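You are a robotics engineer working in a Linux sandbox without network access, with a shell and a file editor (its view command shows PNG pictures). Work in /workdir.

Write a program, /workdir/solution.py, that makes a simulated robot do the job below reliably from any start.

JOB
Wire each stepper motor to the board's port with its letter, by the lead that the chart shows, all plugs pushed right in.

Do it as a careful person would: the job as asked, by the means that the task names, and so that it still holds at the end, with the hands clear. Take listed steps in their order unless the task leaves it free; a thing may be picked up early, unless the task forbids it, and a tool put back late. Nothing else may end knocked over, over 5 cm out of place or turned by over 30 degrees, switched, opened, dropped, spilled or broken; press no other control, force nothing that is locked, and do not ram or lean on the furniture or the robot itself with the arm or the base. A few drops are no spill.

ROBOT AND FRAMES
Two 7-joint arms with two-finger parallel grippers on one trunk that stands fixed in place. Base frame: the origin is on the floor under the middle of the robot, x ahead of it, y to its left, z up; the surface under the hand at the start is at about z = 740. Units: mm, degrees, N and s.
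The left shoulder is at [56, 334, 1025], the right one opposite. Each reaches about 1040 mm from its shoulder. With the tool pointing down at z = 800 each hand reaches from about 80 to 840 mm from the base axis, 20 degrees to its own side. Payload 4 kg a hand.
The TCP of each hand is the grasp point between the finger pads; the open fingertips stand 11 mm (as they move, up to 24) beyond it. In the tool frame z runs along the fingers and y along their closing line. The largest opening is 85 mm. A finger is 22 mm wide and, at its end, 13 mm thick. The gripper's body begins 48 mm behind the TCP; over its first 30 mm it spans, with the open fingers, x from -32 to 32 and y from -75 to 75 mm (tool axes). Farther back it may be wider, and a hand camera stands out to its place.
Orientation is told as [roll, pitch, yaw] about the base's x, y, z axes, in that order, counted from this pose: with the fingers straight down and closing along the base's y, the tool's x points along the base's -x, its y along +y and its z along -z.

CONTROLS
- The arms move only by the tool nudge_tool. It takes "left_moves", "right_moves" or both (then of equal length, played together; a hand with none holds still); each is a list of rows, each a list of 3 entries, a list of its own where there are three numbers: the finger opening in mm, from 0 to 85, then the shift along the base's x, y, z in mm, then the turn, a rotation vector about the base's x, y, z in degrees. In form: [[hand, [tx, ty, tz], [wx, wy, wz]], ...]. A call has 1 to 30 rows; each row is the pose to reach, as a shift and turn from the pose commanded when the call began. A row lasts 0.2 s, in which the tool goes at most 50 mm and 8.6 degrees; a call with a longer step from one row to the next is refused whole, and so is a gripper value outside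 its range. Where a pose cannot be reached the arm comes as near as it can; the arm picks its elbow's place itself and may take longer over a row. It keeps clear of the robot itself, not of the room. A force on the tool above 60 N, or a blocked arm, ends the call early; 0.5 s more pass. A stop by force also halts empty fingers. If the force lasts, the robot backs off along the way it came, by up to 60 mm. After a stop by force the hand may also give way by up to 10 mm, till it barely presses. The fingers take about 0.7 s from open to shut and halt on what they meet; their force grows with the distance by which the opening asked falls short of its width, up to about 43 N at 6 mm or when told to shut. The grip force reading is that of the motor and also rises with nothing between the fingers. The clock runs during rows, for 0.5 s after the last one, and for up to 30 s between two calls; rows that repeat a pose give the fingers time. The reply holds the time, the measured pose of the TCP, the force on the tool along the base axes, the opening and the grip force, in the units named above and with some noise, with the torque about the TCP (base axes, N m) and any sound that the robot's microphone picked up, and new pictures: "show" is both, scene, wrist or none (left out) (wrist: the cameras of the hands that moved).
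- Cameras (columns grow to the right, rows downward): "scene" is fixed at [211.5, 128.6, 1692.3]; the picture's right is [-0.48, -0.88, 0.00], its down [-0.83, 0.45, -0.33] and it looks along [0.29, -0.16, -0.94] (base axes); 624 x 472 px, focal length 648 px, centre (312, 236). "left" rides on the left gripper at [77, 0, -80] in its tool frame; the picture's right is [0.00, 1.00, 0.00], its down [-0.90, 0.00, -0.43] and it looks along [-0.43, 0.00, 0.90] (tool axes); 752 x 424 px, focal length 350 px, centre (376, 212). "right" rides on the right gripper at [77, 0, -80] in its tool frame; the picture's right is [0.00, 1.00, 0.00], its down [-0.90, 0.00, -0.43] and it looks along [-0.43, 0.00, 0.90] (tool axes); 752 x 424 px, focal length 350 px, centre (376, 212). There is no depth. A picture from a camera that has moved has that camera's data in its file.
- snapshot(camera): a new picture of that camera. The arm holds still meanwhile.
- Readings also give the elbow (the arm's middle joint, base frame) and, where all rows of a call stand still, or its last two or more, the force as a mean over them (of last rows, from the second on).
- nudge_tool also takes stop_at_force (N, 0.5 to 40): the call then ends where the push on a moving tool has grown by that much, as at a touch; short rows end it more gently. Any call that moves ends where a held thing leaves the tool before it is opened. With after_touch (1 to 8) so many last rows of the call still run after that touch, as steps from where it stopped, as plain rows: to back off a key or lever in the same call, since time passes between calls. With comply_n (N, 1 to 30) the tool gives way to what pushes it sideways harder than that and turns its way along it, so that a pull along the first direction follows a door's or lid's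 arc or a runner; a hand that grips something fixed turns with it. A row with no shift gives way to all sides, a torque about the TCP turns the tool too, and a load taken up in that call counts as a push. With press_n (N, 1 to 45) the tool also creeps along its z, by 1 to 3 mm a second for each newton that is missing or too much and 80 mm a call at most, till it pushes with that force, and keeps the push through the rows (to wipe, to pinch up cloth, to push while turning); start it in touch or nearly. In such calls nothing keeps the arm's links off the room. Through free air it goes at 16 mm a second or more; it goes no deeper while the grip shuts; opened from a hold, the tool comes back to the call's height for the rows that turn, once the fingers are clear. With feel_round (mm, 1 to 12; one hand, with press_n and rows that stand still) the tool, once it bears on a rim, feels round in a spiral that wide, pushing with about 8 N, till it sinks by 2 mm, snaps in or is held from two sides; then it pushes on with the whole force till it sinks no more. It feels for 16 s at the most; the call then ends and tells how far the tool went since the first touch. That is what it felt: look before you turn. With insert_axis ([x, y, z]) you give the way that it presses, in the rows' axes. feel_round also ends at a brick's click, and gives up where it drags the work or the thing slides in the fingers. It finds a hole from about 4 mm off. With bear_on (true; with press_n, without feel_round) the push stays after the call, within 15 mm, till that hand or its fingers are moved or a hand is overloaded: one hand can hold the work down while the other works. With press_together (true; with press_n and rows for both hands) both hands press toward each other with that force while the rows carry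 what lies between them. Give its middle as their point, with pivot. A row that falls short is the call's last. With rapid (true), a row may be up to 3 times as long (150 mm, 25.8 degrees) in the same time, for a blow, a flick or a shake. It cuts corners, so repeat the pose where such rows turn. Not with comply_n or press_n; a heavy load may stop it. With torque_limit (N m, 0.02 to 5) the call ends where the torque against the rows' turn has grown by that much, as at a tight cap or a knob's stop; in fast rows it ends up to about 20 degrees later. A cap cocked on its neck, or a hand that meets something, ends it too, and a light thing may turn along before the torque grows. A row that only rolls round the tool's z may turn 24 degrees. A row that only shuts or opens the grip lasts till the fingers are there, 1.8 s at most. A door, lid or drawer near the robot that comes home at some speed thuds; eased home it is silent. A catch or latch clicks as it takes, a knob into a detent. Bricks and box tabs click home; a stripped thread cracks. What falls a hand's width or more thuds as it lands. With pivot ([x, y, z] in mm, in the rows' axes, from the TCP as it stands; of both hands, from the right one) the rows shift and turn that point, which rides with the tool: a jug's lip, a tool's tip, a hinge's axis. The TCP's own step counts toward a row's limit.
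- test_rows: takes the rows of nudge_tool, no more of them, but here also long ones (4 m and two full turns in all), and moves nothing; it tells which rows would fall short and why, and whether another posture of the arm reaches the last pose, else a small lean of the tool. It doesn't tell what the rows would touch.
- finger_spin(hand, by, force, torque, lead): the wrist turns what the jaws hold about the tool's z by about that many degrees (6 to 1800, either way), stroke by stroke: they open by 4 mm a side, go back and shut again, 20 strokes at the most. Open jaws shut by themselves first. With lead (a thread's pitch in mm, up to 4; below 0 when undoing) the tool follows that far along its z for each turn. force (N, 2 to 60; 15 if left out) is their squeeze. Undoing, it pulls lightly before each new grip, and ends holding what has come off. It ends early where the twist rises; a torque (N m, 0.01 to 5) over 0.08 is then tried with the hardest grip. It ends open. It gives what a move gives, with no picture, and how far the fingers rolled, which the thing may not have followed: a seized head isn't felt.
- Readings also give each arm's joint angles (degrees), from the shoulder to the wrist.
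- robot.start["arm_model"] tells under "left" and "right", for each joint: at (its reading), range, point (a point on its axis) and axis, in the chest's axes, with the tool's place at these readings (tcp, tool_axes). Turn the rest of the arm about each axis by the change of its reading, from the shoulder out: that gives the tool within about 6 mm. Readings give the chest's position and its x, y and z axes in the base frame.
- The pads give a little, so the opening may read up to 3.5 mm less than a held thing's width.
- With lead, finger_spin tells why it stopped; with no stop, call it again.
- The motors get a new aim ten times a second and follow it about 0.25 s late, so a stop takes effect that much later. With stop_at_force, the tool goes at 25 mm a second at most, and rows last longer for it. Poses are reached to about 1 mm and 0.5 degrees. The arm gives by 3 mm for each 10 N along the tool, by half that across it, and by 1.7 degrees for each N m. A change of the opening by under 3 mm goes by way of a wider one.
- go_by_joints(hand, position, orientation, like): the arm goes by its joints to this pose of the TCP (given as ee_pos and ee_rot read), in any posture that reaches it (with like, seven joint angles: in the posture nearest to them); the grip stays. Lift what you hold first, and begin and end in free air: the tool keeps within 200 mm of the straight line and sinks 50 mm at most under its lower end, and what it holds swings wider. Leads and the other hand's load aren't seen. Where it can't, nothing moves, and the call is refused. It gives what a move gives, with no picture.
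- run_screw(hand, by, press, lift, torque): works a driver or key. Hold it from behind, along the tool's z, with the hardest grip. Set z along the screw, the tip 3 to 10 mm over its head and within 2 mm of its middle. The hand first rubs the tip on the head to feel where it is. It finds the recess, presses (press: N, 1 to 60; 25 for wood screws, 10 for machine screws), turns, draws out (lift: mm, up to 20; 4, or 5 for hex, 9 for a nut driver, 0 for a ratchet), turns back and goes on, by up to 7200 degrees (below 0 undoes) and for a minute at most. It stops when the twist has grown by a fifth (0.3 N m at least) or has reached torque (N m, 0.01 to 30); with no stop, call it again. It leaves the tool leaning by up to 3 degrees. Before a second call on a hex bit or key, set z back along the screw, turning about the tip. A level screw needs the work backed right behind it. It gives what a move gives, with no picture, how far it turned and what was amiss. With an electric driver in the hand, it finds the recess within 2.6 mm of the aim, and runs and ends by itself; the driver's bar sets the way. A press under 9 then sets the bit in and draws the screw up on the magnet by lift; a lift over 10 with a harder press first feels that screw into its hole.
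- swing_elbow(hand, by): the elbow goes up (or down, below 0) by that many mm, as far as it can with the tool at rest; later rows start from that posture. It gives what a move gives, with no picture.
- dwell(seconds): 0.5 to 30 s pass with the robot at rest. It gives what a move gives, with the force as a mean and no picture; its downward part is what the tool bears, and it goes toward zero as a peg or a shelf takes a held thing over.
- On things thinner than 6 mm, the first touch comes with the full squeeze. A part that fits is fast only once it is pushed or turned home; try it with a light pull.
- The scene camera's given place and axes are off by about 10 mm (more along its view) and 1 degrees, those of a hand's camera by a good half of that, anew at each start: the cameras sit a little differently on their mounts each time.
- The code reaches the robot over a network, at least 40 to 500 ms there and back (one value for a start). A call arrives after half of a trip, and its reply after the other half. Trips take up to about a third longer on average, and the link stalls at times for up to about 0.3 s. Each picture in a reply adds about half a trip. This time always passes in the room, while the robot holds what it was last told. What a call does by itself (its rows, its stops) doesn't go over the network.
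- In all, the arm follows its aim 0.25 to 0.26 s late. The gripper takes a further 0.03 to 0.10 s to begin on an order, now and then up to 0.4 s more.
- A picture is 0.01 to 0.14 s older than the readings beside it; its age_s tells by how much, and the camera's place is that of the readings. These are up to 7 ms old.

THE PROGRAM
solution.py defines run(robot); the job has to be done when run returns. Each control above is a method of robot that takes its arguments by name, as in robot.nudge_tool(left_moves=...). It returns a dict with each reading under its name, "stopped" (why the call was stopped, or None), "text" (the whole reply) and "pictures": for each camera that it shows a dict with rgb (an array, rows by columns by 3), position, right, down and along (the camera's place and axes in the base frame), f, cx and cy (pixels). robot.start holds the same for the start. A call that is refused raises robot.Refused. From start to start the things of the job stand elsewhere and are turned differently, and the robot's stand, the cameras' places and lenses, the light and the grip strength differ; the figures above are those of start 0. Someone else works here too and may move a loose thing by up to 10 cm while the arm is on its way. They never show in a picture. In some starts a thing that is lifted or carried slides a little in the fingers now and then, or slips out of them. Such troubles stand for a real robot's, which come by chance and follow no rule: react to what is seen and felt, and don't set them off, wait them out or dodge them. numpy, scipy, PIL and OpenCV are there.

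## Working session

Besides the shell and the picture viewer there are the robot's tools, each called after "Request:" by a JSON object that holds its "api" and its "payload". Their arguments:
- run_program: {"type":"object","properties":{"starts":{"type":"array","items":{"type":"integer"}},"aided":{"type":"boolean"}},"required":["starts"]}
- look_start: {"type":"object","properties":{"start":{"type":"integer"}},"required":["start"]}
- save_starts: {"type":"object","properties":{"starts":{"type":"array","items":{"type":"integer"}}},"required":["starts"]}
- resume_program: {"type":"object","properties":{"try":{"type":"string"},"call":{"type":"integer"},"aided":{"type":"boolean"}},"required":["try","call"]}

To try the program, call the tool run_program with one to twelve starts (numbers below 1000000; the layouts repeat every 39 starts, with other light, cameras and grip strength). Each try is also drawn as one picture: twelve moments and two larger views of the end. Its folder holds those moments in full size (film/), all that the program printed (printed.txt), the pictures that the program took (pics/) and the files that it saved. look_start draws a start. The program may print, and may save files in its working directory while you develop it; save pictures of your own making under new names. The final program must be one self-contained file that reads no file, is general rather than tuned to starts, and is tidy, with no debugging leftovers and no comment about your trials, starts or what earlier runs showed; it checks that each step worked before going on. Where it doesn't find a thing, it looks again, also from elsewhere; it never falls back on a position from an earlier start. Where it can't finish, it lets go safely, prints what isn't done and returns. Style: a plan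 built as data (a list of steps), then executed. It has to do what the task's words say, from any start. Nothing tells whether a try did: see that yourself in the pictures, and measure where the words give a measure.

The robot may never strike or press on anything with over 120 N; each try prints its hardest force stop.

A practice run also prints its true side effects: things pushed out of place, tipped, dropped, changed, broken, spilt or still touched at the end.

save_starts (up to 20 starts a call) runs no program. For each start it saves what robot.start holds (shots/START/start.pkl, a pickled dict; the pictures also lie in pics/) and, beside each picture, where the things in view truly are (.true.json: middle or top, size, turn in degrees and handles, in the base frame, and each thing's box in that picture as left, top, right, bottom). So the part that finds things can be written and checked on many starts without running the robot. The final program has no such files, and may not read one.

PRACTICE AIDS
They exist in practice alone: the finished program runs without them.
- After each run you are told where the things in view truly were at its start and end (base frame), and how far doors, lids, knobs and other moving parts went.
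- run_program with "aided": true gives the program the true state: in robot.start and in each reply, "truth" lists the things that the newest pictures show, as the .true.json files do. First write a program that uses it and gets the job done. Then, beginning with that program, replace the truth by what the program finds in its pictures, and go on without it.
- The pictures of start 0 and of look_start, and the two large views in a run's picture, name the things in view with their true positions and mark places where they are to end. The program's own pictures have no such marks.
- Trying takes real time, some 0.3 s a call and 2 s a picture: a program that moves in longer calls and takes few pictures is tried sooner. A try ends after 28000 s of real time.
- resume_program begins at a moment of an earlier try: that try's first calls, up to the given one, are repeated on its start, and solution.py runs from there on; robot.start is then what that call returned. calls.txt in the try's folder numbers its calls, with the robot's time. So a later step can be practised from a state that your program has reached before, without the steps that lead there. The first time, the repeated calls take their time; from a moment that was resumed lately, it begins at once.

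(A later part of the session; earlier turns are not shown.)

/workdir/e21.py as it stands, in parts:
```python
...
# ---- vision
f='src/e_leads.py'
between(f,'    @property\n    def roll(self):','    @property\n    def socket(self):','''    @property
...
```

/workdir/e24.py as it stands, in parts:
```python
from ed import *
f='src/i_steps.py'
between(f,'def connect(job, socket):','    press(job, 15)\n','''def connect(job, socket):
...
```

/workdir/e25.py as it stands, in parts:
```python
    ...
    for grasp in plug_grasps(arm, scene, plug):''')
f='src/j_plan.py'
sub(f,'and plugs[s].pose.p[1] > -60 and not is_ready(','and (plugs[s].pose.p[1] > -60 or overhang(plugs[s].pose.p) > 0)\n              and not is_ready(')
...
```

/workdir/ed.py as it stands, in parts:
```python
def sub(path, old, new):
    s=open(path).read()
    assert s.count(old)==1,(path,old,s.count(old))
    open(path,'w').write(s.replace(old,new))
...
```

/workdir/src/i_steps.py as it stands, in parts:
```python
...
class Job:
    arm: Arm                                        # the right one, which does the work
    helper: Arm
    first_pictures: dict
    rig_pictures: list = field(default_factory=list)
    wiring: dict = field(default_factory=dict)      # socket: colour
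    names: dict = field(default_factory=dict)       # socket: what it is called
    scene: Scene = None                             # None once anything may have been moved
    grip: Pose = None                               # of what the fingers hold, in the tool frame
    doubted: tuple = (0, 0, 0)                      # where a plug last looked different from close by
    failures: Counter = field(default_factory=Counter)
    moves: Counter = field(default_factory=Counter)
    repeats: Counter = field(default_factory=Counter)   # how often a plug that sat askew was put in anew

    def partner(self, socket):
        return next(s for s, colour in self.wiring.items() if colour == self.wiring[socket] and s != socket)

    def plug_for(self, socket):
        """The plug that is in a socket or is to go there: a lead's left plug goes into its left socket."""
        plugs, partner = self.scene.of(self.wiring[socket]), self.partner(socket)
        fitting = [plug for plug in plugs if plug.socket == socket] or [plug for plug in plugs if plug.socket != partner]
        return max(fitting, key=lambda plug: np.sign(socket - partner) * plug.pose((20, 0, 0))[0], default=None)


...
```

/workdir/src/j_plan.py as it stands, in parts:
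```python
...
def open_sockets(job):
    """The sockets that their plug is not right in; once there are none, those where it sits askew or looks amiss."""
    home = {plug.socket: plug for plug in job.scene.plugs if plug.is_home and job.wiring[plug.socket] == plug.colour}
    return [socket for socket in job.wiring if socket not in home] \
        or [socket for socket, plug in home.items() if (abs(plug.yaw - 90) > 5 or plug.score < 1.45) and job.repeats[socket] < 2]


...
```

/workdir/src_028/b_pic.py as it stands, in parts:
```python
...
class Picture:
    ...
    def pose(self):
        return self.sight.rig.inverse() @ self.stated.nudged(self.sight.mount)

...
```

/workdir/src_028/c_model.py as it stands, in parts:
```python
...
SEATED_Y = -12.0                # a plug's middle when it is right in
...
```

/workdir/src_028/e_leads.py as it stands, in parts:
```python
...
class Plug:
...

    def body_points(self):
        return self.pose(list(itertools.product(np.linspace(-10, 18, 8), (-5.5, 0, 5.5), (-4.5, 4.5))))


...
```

```bash
cd /workdir; cat src/f_read.py src/g_arm.py
```

```text
# ---------------------------------------------------------------- reading the labels and the chart

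LETTERS = "XYZE"
STROKES = {
    "X": (((-1, -1), (1, 1)), ((-1, 1), (1, -1))),
    "Y": (((-1, 1), (0, -0.15), (1, 1)), ((0, -0.15), (0, -1))),
    "Z": (((-0.9, 1), (0.9, 1), (-0.9, -1), (0.9, -1)),),
    "E": (((0.85, 1), (-0.8, 1), (-0.8, -1), (0.85, -1)), ((-0.8, 0), (0.75, 0))),
}
LEGEND_Z = 76.0
CHART_SLOPE = 58.0


@lru_cache
def letter_template(letter):
    """The letter, dark on light and 24 pixels high."""
    image = np.full((31, 29), 255, np.uint8)
    for stroke in STROKES[letter]:
        cv2.polylines(image, [np.round(np.array(stroke) * (8.5, -10.5) + (14, 15)).astype(np.int32)], False, 0, 3)
    return cv2.GaussianBlur(image.astype(np.float32), (0, 0), 1.8)


def letter_scores(pictures, centre, right, up, height):
    """How like each letter the print at a place is, as a mean that favours the pictures that show it large."""
    total, weight = np.zeros(len(LETTERS)), 1e-3
    across, down = np.meshgrid(np.arange(-18, 19) * height / 24, np.arange(-19, 20) * height / 24)
    points = np.asarray(centre, float) + across[..., None] * right - down[..., None] * up
    for picture in pictures:
        pixels = picture.project(points)
        facing = (picture.pose.p - centre) @ np.cross(right, up) > 0
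        if facing and sample(picture.open_view, pixels).min() > 0.5:
            patch = sample(picture.rgb, pixels).mean(-1)
            size = cv2.contourArea(pixels[[0, 0, -1, -1], [0, -1, -1, 0]].astype(np.float32))
            total += size * np.array([cv2.matchTemplate(patch, letter_template(c), cv2.TM_CCOEFF_NORMED).max() for c in LETTERS])
            weight += size
    return total / weight


def assign_letters(places, scores):
    """Which place bears which letter, given each place's scores; None unless the reading is plain."""
    scores = np.array(scores)
    orders = sorted(itertools.permutations(range(len(LETTERS))), key=lambda o: -scores[range(len(o)), o].sum())
    best, second = (scores[range(len(order)), order] for order in orders[:2])
    trace("   letters", orders[0], best.round(2), round(best.sum() - second.sum(), 2))  #DBG
    if best.min() < 0.4 or best.sum() - second.sum() < 0.1:
        return None
    return {LETTERS[k]: place for k, place in zip(orders[0], places)}


def read_motors(pictures):
    """The socket of each letter's motor, from the labels on the motors' fronts."""
    right = np.array([1.0, 0, 0])
    return assign_letters(MOTORS, [letter_scores(pictures, (SOCKET_X[k], 11.9, 58), right, UP, 11.5) for k in MOTORS])


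def read_ports(pictures):
    """The socket of each letter's port, from the labels on top of the ports."""
    right, up = np.eye(3)[:2]
    return assign_letters(PORTS, [letter_scores(pictures, (SOCKET_X[k], 8.2, 48.9), right, up, 9.2) for k in PORTS])


def find_swatch(picture, colour):
    """The legend's square of a colour: the lowest such square on the chart behind the rig."""
    _, _, stats, centres = cv2.connectedComponentsWithStats(picture.masks[colour].astype(np.uint8))
    squares = []
    for (_, _, wide, high, area), pixel in zip(stats[1:], centres[1:]):
        place = picture.on_level(pixel, LEGEND_Z)
        side = np.sqrt(area) * picture.pose.local(place)[2] / picture.f
        if 110 < place[1] < 330 and 12 < side < 22 and area > 0.6 * max(wide, high) ** 2:
            squares.append(place)
    return min(squares, key=lambda place: place[1], default=None)


def read_chart(pictures):
    """The colour of each letter's lead, from the letter that follows each swatch in the chart's legend."""
    readings = {colour: [np.zeros(len(LETTERS))] for colour in COLOURS}
    for picture in pictures:
        swatches = {c: place for c in COLOURS if (place := find_swatch(picture, c)) is not None}
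        if len(swatches) < 2:
            continue
        right = unit(max(swatches.values(), key=lambda s: s[0]) - min(swatches.values(), key=lambda s: s[0]))
        up = turn(CHART_SLOPE * right) @ np.cross(UP, right)
        for colour, place in swatches.items():
            readings[colour].append(letter_scores([picture], place + 17 * right, right, up, 10.4))
    return assign_letters(COLOURS, [max(readings[colour], key=max) for colour in COLOURS])


# ---------------------------------------------------------------- moving the arm

WORKING_POSTURE = [0, 45, -40, 60, -150, -80, 0]    # the wrist bent backward, so that it can roll both ways
REACH = (275.0, 718.0)                              # from the shoulder to the wrist
ROWS_A_CALL = 28
SHOULDERS = {"left": (56, 334, 0), "right": (56, -334, 0)}    # in the chest's frame


class Setback(Exception):
    """A step did not do what it should."""


class Outdated(Exception):
    """The leads no longer lie as the plan took them to."""


def tool_turn(yaw, lean=0.0, roll=0.0):
    """Fingers down and the camera behind them as seen along `yaw`; the hand leans back, and to the right."""
    return Rotation.from_euler("xyz", (roll, -lean, yaw), degrees=True).as_matrix() @ TOOL_DOWN


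def in_steps(start, way, step, swing=8.0):
    """Poses along straight lines through the way's poses, at most `step` mm and `swing` degrees apart."""
    poses = []
    for last, pose in zip([start] + way, way):
        distance, angle = last.gap(pose)
        count = int(max(distance / step, angle / swing)) + 1
        poses += [last.toward(pose, k / count) for k in range(1, count + 1)]
    return poses


class Arm:
    """An arm and its camera.  Poses are those of the TCP in the rig frame."""

    def __init__(self, robot, hand, sight):
        self.robot, self.hand, self.sight = robot, hand, sight
        self.reading, self.opening, self.sounds = robot.start, 85.0, []
        chest = Pose(robot.start["chest position"], np.transpose(robot.start["chest axes"]))
        self.shoulder = chest(SHOULDERS[hand])

    @property
    def pose(self):
        roll, pitch, yaw = self.reading[self.hand + "_ee_rot"]
        return self.sight.rig.inverse() @ Pose(self.reading[self.hand + "_ee_pos"], tool_turn(yaw, -pitch, roll))

    @property
    def width(self):
        return self.reading[self.hand + "_opening"]

    @property
    def in_posture(self):
        joints = self.reading[self.hand + "_joint angles"]
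        return abs(joints[4]) > 80 and joints[5] < 0

    def note(self, reading):
        """Takes in a reply; whether its call ran to the end."""
        self.reading = reading
        self.sounds += [line for line in reading["text"].lower().splitlines() if line.startswith("heard")]
        debug_call(self)  #DBG
        return not reading["stopped"]

    def heard(self, sound):
        return any(sound in line for line in self.sounds)

    def reaches(self, pose, margin=0.0):
        wrist = (self.sight.rig @ pose)((0, 0, -WRIST_BEHIND_TCP))
        return REACH[0] + margin < np.linalg.norm(wrist - self.shoulder) < REACH[1] - margin

    def rows(self, start, poses):
        """The argument of a call that goes from `start` through the poses."""
        R = self.sight.rig.R
        return {self.hand + "_moves": [
            [float(self.opening), (R @ (pose.p - start.p)).tolist(), (R @ turn_of(pose.R @ start.R.T)).tolist()] for pose in poses]}

    def can_follow(self, way):
        text = self.robot.test_rows(**self.rows(self.pose, in_steps(self.pose, way, 600, 100)))["text"]
        trace("   test", self.hand, text[:400].replace("\n", " | ")) if "every row is in reach" not in text else None  #DBG
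        return "every row is in reach" in text

    def move(self, way, step=45.0, opening=None, settle=0, show=False, **options):
        """Goes through the poses, then stands for `settle` rows; whether nothing stopped it."""
        self.opening = self.opening if opening is None else opening
        start = self.pose
        poses = in_steps(start, way, step)
        poses += poses[-1:] * settle
        while poses:
            part, poses = poses[:ROWS_A_CALL], poses[ROWS_A_CALL:]
            shown = {"show": "wrist"} if show and not poses else {}
            if not self.note(self.robot.nudge_tool(**self.rows(start, part), **shown, **options)):
                return False
            start = part[-1]
        return True

    def set_fingers(self, opening):
        self.move([self.pose], opening=opening, settle=1 if opening else 2)

    def go(self, way, **options):
        """A move that has to arrive."""
        if not self.move(way, **options):
            raise Setback(f"the arm stopped on its way ({self.reading['stopped']})")
        distance, angle = self.pose.gap(way[-1])
        if distance > 18 or angle > 6:
            raise Setback("the arm fell short of its aim")

    def look(self, way, holding=False, **options):
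        """Goes along the way and takes a picture at its end."""
        self.go(way, settle=2, show=True, **options)
        return Picture(self.reading["pictures"][self.hand], self.sight, self.opening, holding)

    def take_posture(self, pose):
        """Goes by the joints into the posture for the work, at or near a pose in free air."""
        for shift in (0, 0, 0), (0, -40, 70), (100, 0, 30), (-100, 0, 30), (0, -100, 0):
            aim = self.sight.rig @ pose.shifted(shift)
            angles = Rotation.from_matrix(aim.R @ TOOL_DOWN).as_euler("xyz", degrees=True)
            with suppress(self.robot.Refused):
                return self.note(self.robot.go_by_joints(hand=self.hand, position=aim.p.tolist(), orientation=angles.tolist(),
                                                         like=WORKING_POSTURE))
        raise Setback("the arm cannot take its posture")

    def viewpoint(self, eye, yaw, lean):
        """The pose that puts the camera at `eye`, drawn back toward the shoulder as far as the reach asks."""
        R = tool_turn(yaw, lean)
        pose = Pose(np.asarray(eye, float) - R @ CAMERA_IN_TOOL.p, R)
        outward = self.sight.rig.R.T @ unit((self.sight.rig(pose.p) - self.shoulder) * (1, 1, 0))
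        shifts = sorted(np.arange(-200, 201, 10.0), key=abs)
        return next((p for p in (pose.shifted(s * outward) for s in shifts) if self.reaches(p, 10)), pose)
```

```bash
cd /workdir; cat src/h_grasp.py
```

```text
# ---------------------------------------------------------------- choosing grasps and ways

CARRY_Z = 62.0
HOVER = 42.0
STAND_OFF_Y = -34.0
TETHER = 300.0                  # how far a lead's plugs may be taken apart
WRIST_YAWS = (-68, 248)
PLUG_SIDES = np.array([list(itertools.product(np.arange(-11, 12, 2), (y,), np.arange(-5, 6, 2))) for y in (-7.5, 7.5)])
WAITING = (Pose((380, 420, 1160), tool_turn(60)), Pose((170, 640, 1160), tool_turn(80)))    # the left hand, base frame
FACING_TIP = Pose((38, 0, 0), ((0, 0, -1), (0, 1, 0), (1, 0, 0)))       # a TCP whose fingertips are on a plug's white tip
FREE_AREA = np.array([(-250, -212), (275, -75)])    # corners of where a plug is easy to take
KEEP_OUT = [((327, -135, -9), (700, 30, 22), "bench", ""), ((360, -135, -9), (700, 30, 175), "bench", "")] \
    + [((-700, 118 + 0.6 * z, -9), (700, 500, z + 45), "bench", "") for z in range(0, 270, 45)]


@dataclass
class Scene:
    """The leads as last seen."""
    pictures: list
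    plugs: list
    leniency: int = 0           # from 1 on the fingers may press other cables aside, from 2 on doubtful moves will do

    def of(self, colour):
        return [plug for plug in self.plugs if plug.colour == colour]

    def other_end(self, plug):
        return next((other for other in self.of(plug.colour) if other is not plug), None)

    def wired(self):
        """The plugs of the leads that are in at both ends."""
        return [plug for plug in self.plugs if all(end.socket is not None for end in self.of(plug.colour))]

    def wired_colours(self):
        return {plug.colour for plug in self.wired()}

    def without_loose_leads(self, but):
        return Scene(self.pictures, self.wired() + self.of(but))

    @cached_property
    def crossings(self):
        """The pairs of colours of which the first lead lies under the second."""
        return {(a, b) for a, b in itertools.permutations(COLOURS, 2) if lies_under(self.pictures, self.of(a), self.of(b))}

    @cached_property
    def fixed(self):
        """What the hand must not touch: the rig, the plugs in it, and the bench's space beside and behind it."""
        seated = [block(SOCKET_X[plug.socket], 7.5, -38, 0, 33, 47, "black") for plug in self.plugs if plug.is_home]
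        return Model([box[:3] + ("",) for box in rig_boxes()] + KEEP_OUT + seated)

    def around(self, plug, own):
        """Points of all the leads but this plug's half of one, and the given points of that."""
        points = np.r_[lead_points([other for other in self.plugs if other is not plug]), own]
        points[points[:, 2] < 5.0, 2] = CABLE_RADIUS
        return points


@dataclass
class Grasp:
    plug: Plug
    pose: Pose          # of the TCP as the fingers shut
    opening: float      # on the way down
    cost: float
    along: float = 0.0  # how far behind the plug it takes the cable; 0 for the plug itself
    entry: tuple = (0, 0, 0)    # how far off the fingers go down, to slide in from there and push a cable aside

    @property
    def spot(self):
        return self.pose((0, 0, finger_reach(15)))

    def distance_to(self, plug):
        """How much cable there is between the fingers and a plug of this lead."""
        return self.along if plug is self.plug else CABLE_LENGTH - self.along

    def above(self, height):
        return self.pose.shifted(self.entry).nudged((0, 0, -height, 0, 0, 0))


def pose_over(point, R, opening, floor):
    """The TCP with the tool's axis through the point and the fingertips' lowest corner at `floor`."""
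    lowest = 11 * abs(R[2, 0]) + (opening / 2 + 9) * abs(R[2, 1])
    depth = (floor + lowest - point[2]) / R[2, 2]
    return Pose(point + (depth - finger_reach(15)) * R[:, 2], R)


def finger_room(pose, opening, points):
    """How far the points of leads stay outside the space that the fingers pass through."""
    q = pose.local(points)
    q = q[q[:, 2] < finger_reach(15) + CABLE_RADIUS + 0.3]
    beside = abs(q[:, 1]) - opening / 2 - np.interp(finger_reach(15) - q[:, 2], (0, 8), (9, 13))
    return float(np.maximum(abs(q[:, 0]) - 11, beside).min(initial=50.0)) - CABLE_RADIUS


def hand_clear(scene, poses, opening):
    return not any(scene.fixed.meets(pose(hand_points(opening)), 1.5) for pose in poses)


def workable(arm, scene, grasps):
    """Those of the grasps that are in reach and keep the hand clear of the rig, the best first."""
    for grasp in sorted(grasps, key=lambda g: g.cost):
        if arm.reaches(grasp.pose) and hand_clear(scene, [grasp.pose, grasp.above(0), grasp.above(HOVER)], grasp.opening):
            yield grasp


def pad_bite(pose, plug):
    """The area, in square mm, in which the worse placed pad will lie on the plug's side."""
    q = pose.local(plug.upright(PLUG_SIDES))
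    return 4.0 * ((abs(q[..., 0]) < 11) & (q[..., 2] < finger_reach(15))).sum(1).min()


def plug_grasps(arm, scene, plug, backs=(3.5, 6.5), leans=(0, 8, 16, 24), turns=(0,)):
    """Grasps across a plug's body whose fingers come down beside the other leads, and whose pads both get a bite."""
    others, grasps = scene.around(plug, densely(plug.cable)[28:]), []
    bodies = np.concatenate([other.body_points() for other in scene.plugs if other is not plug])
    unpressable = np.r_[bodies, others[others[:, 2] > 9]]
    floors = {max(low, plug.pose.p[2] - 6.0) for low in (1.0, 4.8)}
    for about, lean, roll, back, floor, opening in itertools.product(turns, leans, (0, -9, 9), backs, floors, (24, 20)):
        yaw = wrap(plug.yaw + about - 90) + 90
        pose = pose_over(plug.pose((-back, 0, 0)), tool_turn(yaw, lean, roll), opening, floor)
        bite = pad_bite(pose, plug)
        if not plug.score or bite < 50 or not WRIST_YAWS[0] < yaw < WRIST_YAWS[1]:
            continue
        cost = abs(lean - 10) / 12 + abs(roll) / 4 + abs(back - 3.5) / 3 + (24 - opening) / 4 + about / 120 + max(0, 170 - bite) / 40
        for slide in (0, 16, -16, 26, -26, 36, -36) if roll == 0 and opening == 24 and plug.socket is None else (0,):
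            entry = slide * unit(plug.pose.R[:, 0] * (1, 1, 0))
            room = finger_room(pose.shifted(entry), opening, others)
            fits = room > 0.5 or (scene.leniency > 0 and finger_room(pose.shifted(entry), opening, unpressable) > 0.5)
            if fits and (not slide or min(finger_room(pose.shifted(k * entry), opening, bodies) for k in (0, 0.5)) > 0.5):
                grasps.append(Grasp(plug, pose, opening, cost + max(0, 4 - room) + (2 + abs(slide) / 12) * bool(slide), 0.0, entry))
            if room > 4:
                break
    return workable(arm, scene, grasps)


def cable_grasps(arm, scene, plug):
    """Grasps of a plug's half of the cable where it is over the bench, with the fingertips well below it."""
    others, line, grasps = scene.around(plug, plug.body_points()), densely(plug.cable, 2), []
    for k, about, lean, opening in itertools.product(range(1, len(line) - 2, 2), (0, 180), (0, 15, 30), (18, 11)):
        along, yaw = k * TRACE_STEP / 2, wrap(heading(line[k - 1] - line[k + 1]) + about - 90) + 90
        pose = pose_over(line[k], tool_turn(yaw, lean), opening, max(0.0, line[k, 2] - 11))
        room = finger_room(pose, opening, others)
        if line[k, 2] < 24 and overhang(line[k]) < -12 and room > -0.5 and WRIST_YAWS[0] < yaw < WRIST_YAWS[1]:
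            cost = 1.5 + lean / 15 + abs(yaw - 90) / 200 + (18 - opening) / 5 + max(0, 5 - room) / 2 + max(0, line[k, 2] - 9) / 6
            grasps.append(Grasp(plug, pose, opening, cost, along))
    return workable(arm, scene, grasps)


def held_pose(plug, grasp_pose):
    """The plug's pose in the tool frame once the pads have squared it up between them."""
    pose = grasp_pose.inverse() @ plug.pose
    ahead = unit(pose.R[:, 0] * (1, 0, 1))
    across = np.array([0, -np.sign(ahead[0]), 0])
    return Pose(pose.p * (1, 0, 1), np.stack([ahead, across, np.cross(ahead, across)], 1))


def before_socket(socket, grip, y, z=SOCKET_Z):
    """The TCP that holds the plug level and in line with a socket."""
    return flat_pose(SOCKET_X[socket], y, z, 90) @ grip.inverse()


def way_up_and_out(start, point, height=CARRY_Z):
    """Lifts a held point over the other leads and takes it out from the rig."""
    lifted = start.shifted((0, 0, height - point[2]))
    return [lifted, lifted.shifted((0, min(0, -45 - point[1]), 0))]


def spots_round_loops(scene, plug, socket):
    """Where to carry a plug so that its cable slips out from under the wired loops that it has to pass."""
    (x, y, _), end, spots = plug.pose.p, scene.other_end(plug), []
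    for pair in map(scene.of, scene.wired_colours() - {plug.colour}):
        ends, loop = np.array([SOCKET_X[p.socket] for p in pair]), lead_points(pair)
        side, tip = np.sign(x - ends.mean()), loop[loop[:, 1].argmin()]
        if np.all(side * (ends - SOCKET_X[socket]) > 0) and y > tip[1] - 25:
            spot = np.array([tip[0] + 15 * side, max(tip[1] - 38, -215), CARRY_Z])
            if end.socket is not None:
                span = np.sqrt(TETHER ** 2 - (spot[1] - end.pose.p[1]) ** 2)
                spot[0] = np.clip(spot[0], end.pose.p[0] - span, end.pose.p[0] + span)
            spots.append(spot)
    return sorted(spots, key=lambda spot: abs(spot[0] - x))


def way_out(start, grip, spots):
    held = start(grip.p)
    return way_up_and_out(start, held) + [start.shifted(spot - held) for spot in spots]


def way_in(socket, grip):
    return [before_socket(socket, grip, y, z) for y, z in ((-66, CARRY_Z), (-46, 54), (STAND_OFF_Y, SOCKET_Z))]


def helper_way(rig, held, spins):
    """The left hand's way from where it waits to the tip of a plug that is held up, and on to where it has spun it."""
    at_tip, spun = (held.nudged((0, 0, 0, spin, 0, 0)) @ FACING_TIP for spin in spins)
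    ahead = at_tip.nudged((0, 0, -25, 0, 0, 0))
    return [rig.inverse() @ pose for pose in WAITING[::-1]] + [ahead.shifted(130 * UP), ahead, at_tip, spun]


def meetings(arm, helper, scene, socket, grip, twist):
    """Where a plug that is rolled by `twist` in the right hand can be held up to the left, and how that one spins it."""
    options, first = [], wrap(2 * twist + 180) / 2
    for x, z, yaw, pitch, last in itertools.product((0, -50, 50, -100, 100), (100, 130), range(90, 181, 15), (20, 35, 50), (-90, 90)):
        held = flat_pose(SOCKET_X[socket] + x, -110, z, yaw).nudged((0, 0, 0, 0, -pitch, 0))
        options.append((abs(x) / 40 + z / 30 + yaw / 25 + abs(pitch - 35) / 20 + abs(last - first) / 45, held, (first, last)))
    for _, held, spins in sorted(options, key=lambda option: option[0]):
        own, way = held @ grip.inverse(), helper_way(arm.sight.rig, held, spins)
        poses = in_steps(way[1], way[2:], 60, 30)
        if arm.reaches(own) and all(helper.reaches(pose) for pose in way[2:]) and hand_clear(scene, [own] + poses, 30) \
                and min(pose(hand_points(30))[:, 2].min() for pose in [own] + poses) > 55:
            yield held, spins


def grasps_for_socket(arm, scene, plug, socket):
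    """The grasps from which the plug can go straight into the socket, each with the whole way."""
    spots = spots_round_loops(scene, plug, socket)
    if plug.is_home:
        scene = replace(scene, plugs=[other for other in scene.plugs if other is not plug])
    for grasp in plug_grasps(arm, scene, plug):
        grip = held_pose(plug, grasp.pose)
        way = way_out(grasp.pose, grip, spots) + way_in(socket, grip) + [before_socket(socket, grip, SEATED_Y + 2)]
        if all(arm.reaches(pose) for pose in way) and hand_clear(scene, in_steps(way[0], way[1:-3], 40, 20), 15):
            yield grasp, way


def beyond(points, area=FREE_AREA):
    return np.linalg.norm(points - np.clip(points, *area), axis=-1)


def nearest(spots, points):
    """How far each spot is from the nearest of the points, as seen from above."""
    return np.linalg.norm(spots[..., None, :2] - points[:, :2], axis=-1).min(-1, initial=999.0)


def sprung_out(places, socket):
    """About where a loose plug comes to lie once its lead's other end is in a socket: the cable pulls or pushes it."""
    span = places - (SOCKET_X[socket], -150)
    before = np.maximum(np.linalg.norm(span, axis=-1, keepdims=True), 1.0)
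    return places + span * (np.interp(before, (150, 230, 300, 400), (240, 260, 285, 291)) / before - 1)


def off_limits(points):
    """How far points lie over the bench's edge, on the rig or in the things to its right; below zero clear of these."""
    x, y = points[..., 0], points[..., 1]
    return np.max([overhang(points), np.minimum(x - 335, y + 135), np.minimum(y - 8, 240 - abs(x))], 0)


def stays_on_bench(scene, grasp, shifts):
    """For each shift of a held lead: whether the part that goes with the hand, or is pushed ahead, keeps off the limits."""
    points, held = lead_points(scene.of(grasp.plug.colour))[::3], grasp.spot[:2]
    points = points[points[:, 2] < 25, :2]
    goes = (np.linalg.norm(points - held, axis=1) < 130) | (shifts @ (points - held).T > 0)
    moved = points + np.where(goes, 1.0, 0.3)[..., None] * shifts[:, None]
    return np.all(off_limits(moved) < np.maximum(off_limits(points) + 1, -25), 1)


def trailed(plug, grasp, shifts, pushed):
    """Where a plug comes to lie after shifts of its lead's held part.

    Held near by, it goes along with the hand.  Held from afar, it trails behind it, or is pushed ahead by this share.
    """
    start, held = plug.pose.p[:2], grasp.spot[:2]
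    span = start - held - shifts
    taut = 1 - np.linalg.norm(start - held) / np.maximum(np.linalg.norm(span, axis=1, keepdims=True), 1.0)
    stiff = np.interp(grasp.distance_to(plug), (40, 130), (1, 0))
    return start + stiff * shifts - (1 - stiff) * span * np.maximum(taut, pushed * taut)


def shifts_to_free(scene, plug, grasp, least, judge):
    """Level shifts of the held part of a lead that move its plug by `least` or more, to where it lies free.

    `judge` tells how awkward the places of this plug and of the other one would be for what comes next.  The best few
    shifts are given, with their costs.
    """
    shifts = np.array(list(itertools.product(np.arange(-160, 161, 20.0), repeat=2)))
    start, held, end = plug.pose.p[:2], grasp.spot[:2], scene.other_end(plug)
    places, end_places = trailed(plug, grasp, shifts, 0.0), trailed(end, grasp, shifts, 1.0)
    passed = held + np.linspace(0.1, 1, 10)[:, None, None] * shifts
    costs = min(grasp.distance_to(plug), 200) / 40 + np.linalg.norm(shifts, axis=1) / 80 + np.maximum(0, beyond(held + shifts) - 30) / 3
    if end.socket is not None:
        anchor, places = np.array([SOCKET_X[end.socket], -70]), sprung_out(places, end.socket)
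        before, after = np.linalg.norm(held - anchor), np.linalg.norm(held + shifts - anchor, axis=1)
        costs += np.maximum(0, after - max(before, grasp.distance_to(end) - 85)) / 2 + np.maximum(0, min(before, 110) - after) / 4 \
            + 6.0 * (grasp.distance_to(end) < 130)
    else:
        costs += np.linalg.norm(end_places - end.pose.p[:2], axis=1) / 100 \
            + np.maximum(0, beyond(end_places) - max(beyond(end.pose.p[:2]), 20)) / 6
    others = [other for other in scene.plugs if other.colour != plug.colour]
    cables, bodies = lead_points(others)[::2], np.reshape([other.pose.p for other in others], (-1, 3))
    costs += beyond(places) / 6 + judge(places, end_places) + np.maximum(0, 50 - nearest(places, bodies)) / 8 \
        + np.maximum(0, 38 - nearest(places, cables)) / 12 + np.maximum(0, 28 - nearest(held + shifts, cables)) / 15
    useful = (np.minimum(np.linalg.norm(places - start, axis=1), np.linalg.norm(shifts, axis=1)) >= least) \
        & stays_on_bench(scene, grasp, shifts) & (nearest(passed, lead_points(scene.wired())[::4]).min(0) > 11)
    return [(costs[k], np.r_[shifts[k], 0]) for k in np.argsort(costs) if useful[k]][:3]


def any_plug_grasps(arm, scene, plug):
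    """A few grasps of a loose plug that only have to hold it, however it then sits in the fingers."""
    grasps = plug_grasps(arm, scene, plug, (3.5, 7, -2), (0, 10, 22, 34), (0, 180))
    return list(itertools.islice(grasps, 3 if plug.socket is None else 0))


def shifting_moves(arm, scene, plug, judge):
    """Ways to take a lead by a plug or by its cable and lay it down elsewhere: cost, grasp, way."""
    for holder in scene.of(plug.colour):
        spots = {}
        for grasp in cable_grasps(arm, scene, holder):
            spots.setdefault(grasp.along // 24, grasp)
        for grasp in list(spots.values()) + any_plug_grasps(arm, scene, holder):
            swing = turn((0, 0, np.clip(plug.yaw, -35, 215) - plug.yaw if holder is plug else 0))
            laid = Pose(grasp.spot + swing @ (grasp.pose.p - grasp.spot) + UP, swing @ grasp.pose.R)
            height = CARRY_Z if holder.socket is None else 20.0
            for cost, shift in shifts_to_free(scene, plug, grasp, 25, judge):
                way = [laid.shifted(shift + 0.75 * height * UP), laid.shifted(shift)]
                yield grasp.cost + cost, grasp, way_up_and_out(grasp.pose, grasp.spot, height) + way


def moves_to_free(arm, scene, plug, judge):
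    """Moves after which the plug should be easy to take: grasps, each with its whole way, the best first."""
    for cost, grasp, way in sorted(shifting_moves(arm, scene, plug, judge), key=lambda move: move[0]):
        ends = way + [way[-1].nudged((0, 0, -50, 0, 0, 0))]
        if cost > 14 and scene.leniency < 2:
            break
        if all(arm.reaches(pose) for pose in ends) and hand_clear(scene, in_steps(way[0], ends[1:], 40, 20), grasp.opening):
            grasp.note = round(cost, 2), grasp.plug is plug  #DBG
            yield grasp, way


def rakes(arm, scene, plug):
    """Ways to draw a plug off the rig's plank: the shut fingers go down behind its cable and slide outward."""
    (x, y, _), grasps = plug.pose.p, []
    if plug.socket is not None or not -52 < y < 0 or abs(x) > 265:
        return
    points, line = lead_points(scene.plugs), densely(plug.cable, 2)
    points[:, 2] = np.where(points[:, 2] < 6.0, CABLE_RADIUS, points[:, 2])
    for k, lean, behind in itertools.product(range(3, min(30, len(line) - 3), 2), (12, 20, 30, 40), (7.0, 5.5, 4.0)):
        R, stretch = tool_turn(90, lean), line[k - 3:k + 4]
        pose = Pose(np.array([line[k, 0], stretch[:, 1].max() + behind, 0]) - R @ (11, 0, finger_reach(0)), R)
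        room = finger_room(pose, 0, points)
        if line[k, 2] < 12 and room > -0.5 and np.ptp(stretch[:, 1]) < 14:
            grasps.append(Grasp(plug, pose, 0, abs(k - 7) / 10 + lean / 20 + max(0, 3 - room), k * TRACE_STEP / 2))
    for grasp in workable(arm, scene, grasps):
        way = [grasp.pose.shifted((0, -np.clip(y + 68, 30, 55), 0))]
        if arm.reaches(way[0]) and all(finger_room(pose, 0, lead_points(scene.wired())) > 0 for pose in in_steps(grasp.pose, way, 8)):
            yield grasp, way


def is_ready(arm, scene, plug, socket):
    """Whether the plug can be taken as it lies and go straight into the socket."""
    return any(grasps_for_socket(arm, scene, plug, socket))
```

```bash
cd /workdir; cat > t35.py <<'E'
import glob,re,collections,numpy as np
num=lambda s:[float(x) for x in re.findall(r'-?\d+\.?\d*',s)]
rows=[]
for f in sorted(glob.glob('runs/0*/log.txt')):
    if int(f[5:8]) not in (16,17,20,25,26,28) and int(f[5:8])<31: continue
    L=[l for l in open(f).read().split('\n') if l.startswith('   seen')][-8:]
    for l in L:
        if 'socket' in l: rows.append((f[5:-8],num(l)))
S=np.array([r[1] for r in rows]); print(len(S),np.percentile(S[:,1],[0.1,0.5,1,5,50,95,99]), np.percentile(S[:,5],[0.1,0.5,1,5,50,95,99,99.5]))
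for r in rows:
    a=r[1]
    if a[1]<-12.2 or abs(a[5]-90)>3.5: print(r[0],a[1],a[5],a[6],int(a[7]))
E
python3 t35.py; grep -h "^   truth \[" runs/029_start*/log.txt runs/027_start*/log.txt | grep -o "\[[-0-9.]*, -1[0-9.]*, 40.0\], [0-9]*" | awk '{print $2}' | sort | uniq -c
```

```text
492 [-12.7545 -12.4545 -12.3    -12.     -11.3    -10.5     -9.991 ] [87.1892 88.     88.     88.755  90.4    92.1    93.     93.1545]
016_start100 -13.0 90.5 1.59 3
016_start103 -12.4 91.6 1.64 2
025_start202 -12.5 90.3 1.68 1
025_start231 -12.5 91.7 1.69 3
025_start231 -12.3 89.4 1.65 7
025_start231 -12.3 92.6 1.64 0
028_start253 -12.3 90.8 1.67 1
      1 -11.7,
     13 -11.8,
     25 -11.9,
      3 -12.0,
      4 -12.1,
     15 -12.3,
      5 -12.4,
     17 -12.5,
     29 -12.6,
     49 -12.7,
     18 -12.8,
     47 -12.9,
      1 -13.0,
```

```bash
cd /workdir; cat > e26.py <<'E'
from ed import *
sub('src/e_leads.py','''    def body_points(self):''','''    @property
    def is_doubtful(self):
        """Whether, though home, it sits a little short or askew, or does not look as a seated plug should."""
        return self.pose.p[1] < SEATED_Y - 0.7 or abs(self.yaw - 90) > 5 or self.score < 1.45

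    def body_points(self):''')
sub('src/j_plan.py','''once there are none, those where it sits askew or looks amiss."""''','''once there are none, those where that is in doubt."""''')
sub('src/j_plan.py','''if (abs(plug.yaw - 90) > 5 or plug.score < 1.45) and job.repeats[socket] < 2]''','''if plug.is_doubtful and job.repeats[socket] < 2]''')
sub('src/i_steps.py','''# how often a plug that sat askew was put in anew''','''# how often a doubtful plug was put in anew''')
E
cat ed.py; python3 e26.py; ./build.sh dev; rm -rf src_031; cp -r src src_031; df -h /workdir | tail -1; free -m
```

```text
def sub(path, old, new):
    s=open(path).read()
    assert s.count(old)==1,(path,old,s.count(old))
    open(path,'w').write(s.replace(old,new))
def between(path, a, b, new):
    s=open(path).read(); i=s.index(a); j=s.index(b,i) if b else len(s)
    open(path,'w').write(s[:i]+new+s[j:])
1900 solution.py
/dev/vda        252G  3.0G   79G   4% /
               total        used        free      shared  buff/cache   available
Mem:            3991         354        3629          13         235        3636
Swap:              0           0           0
```

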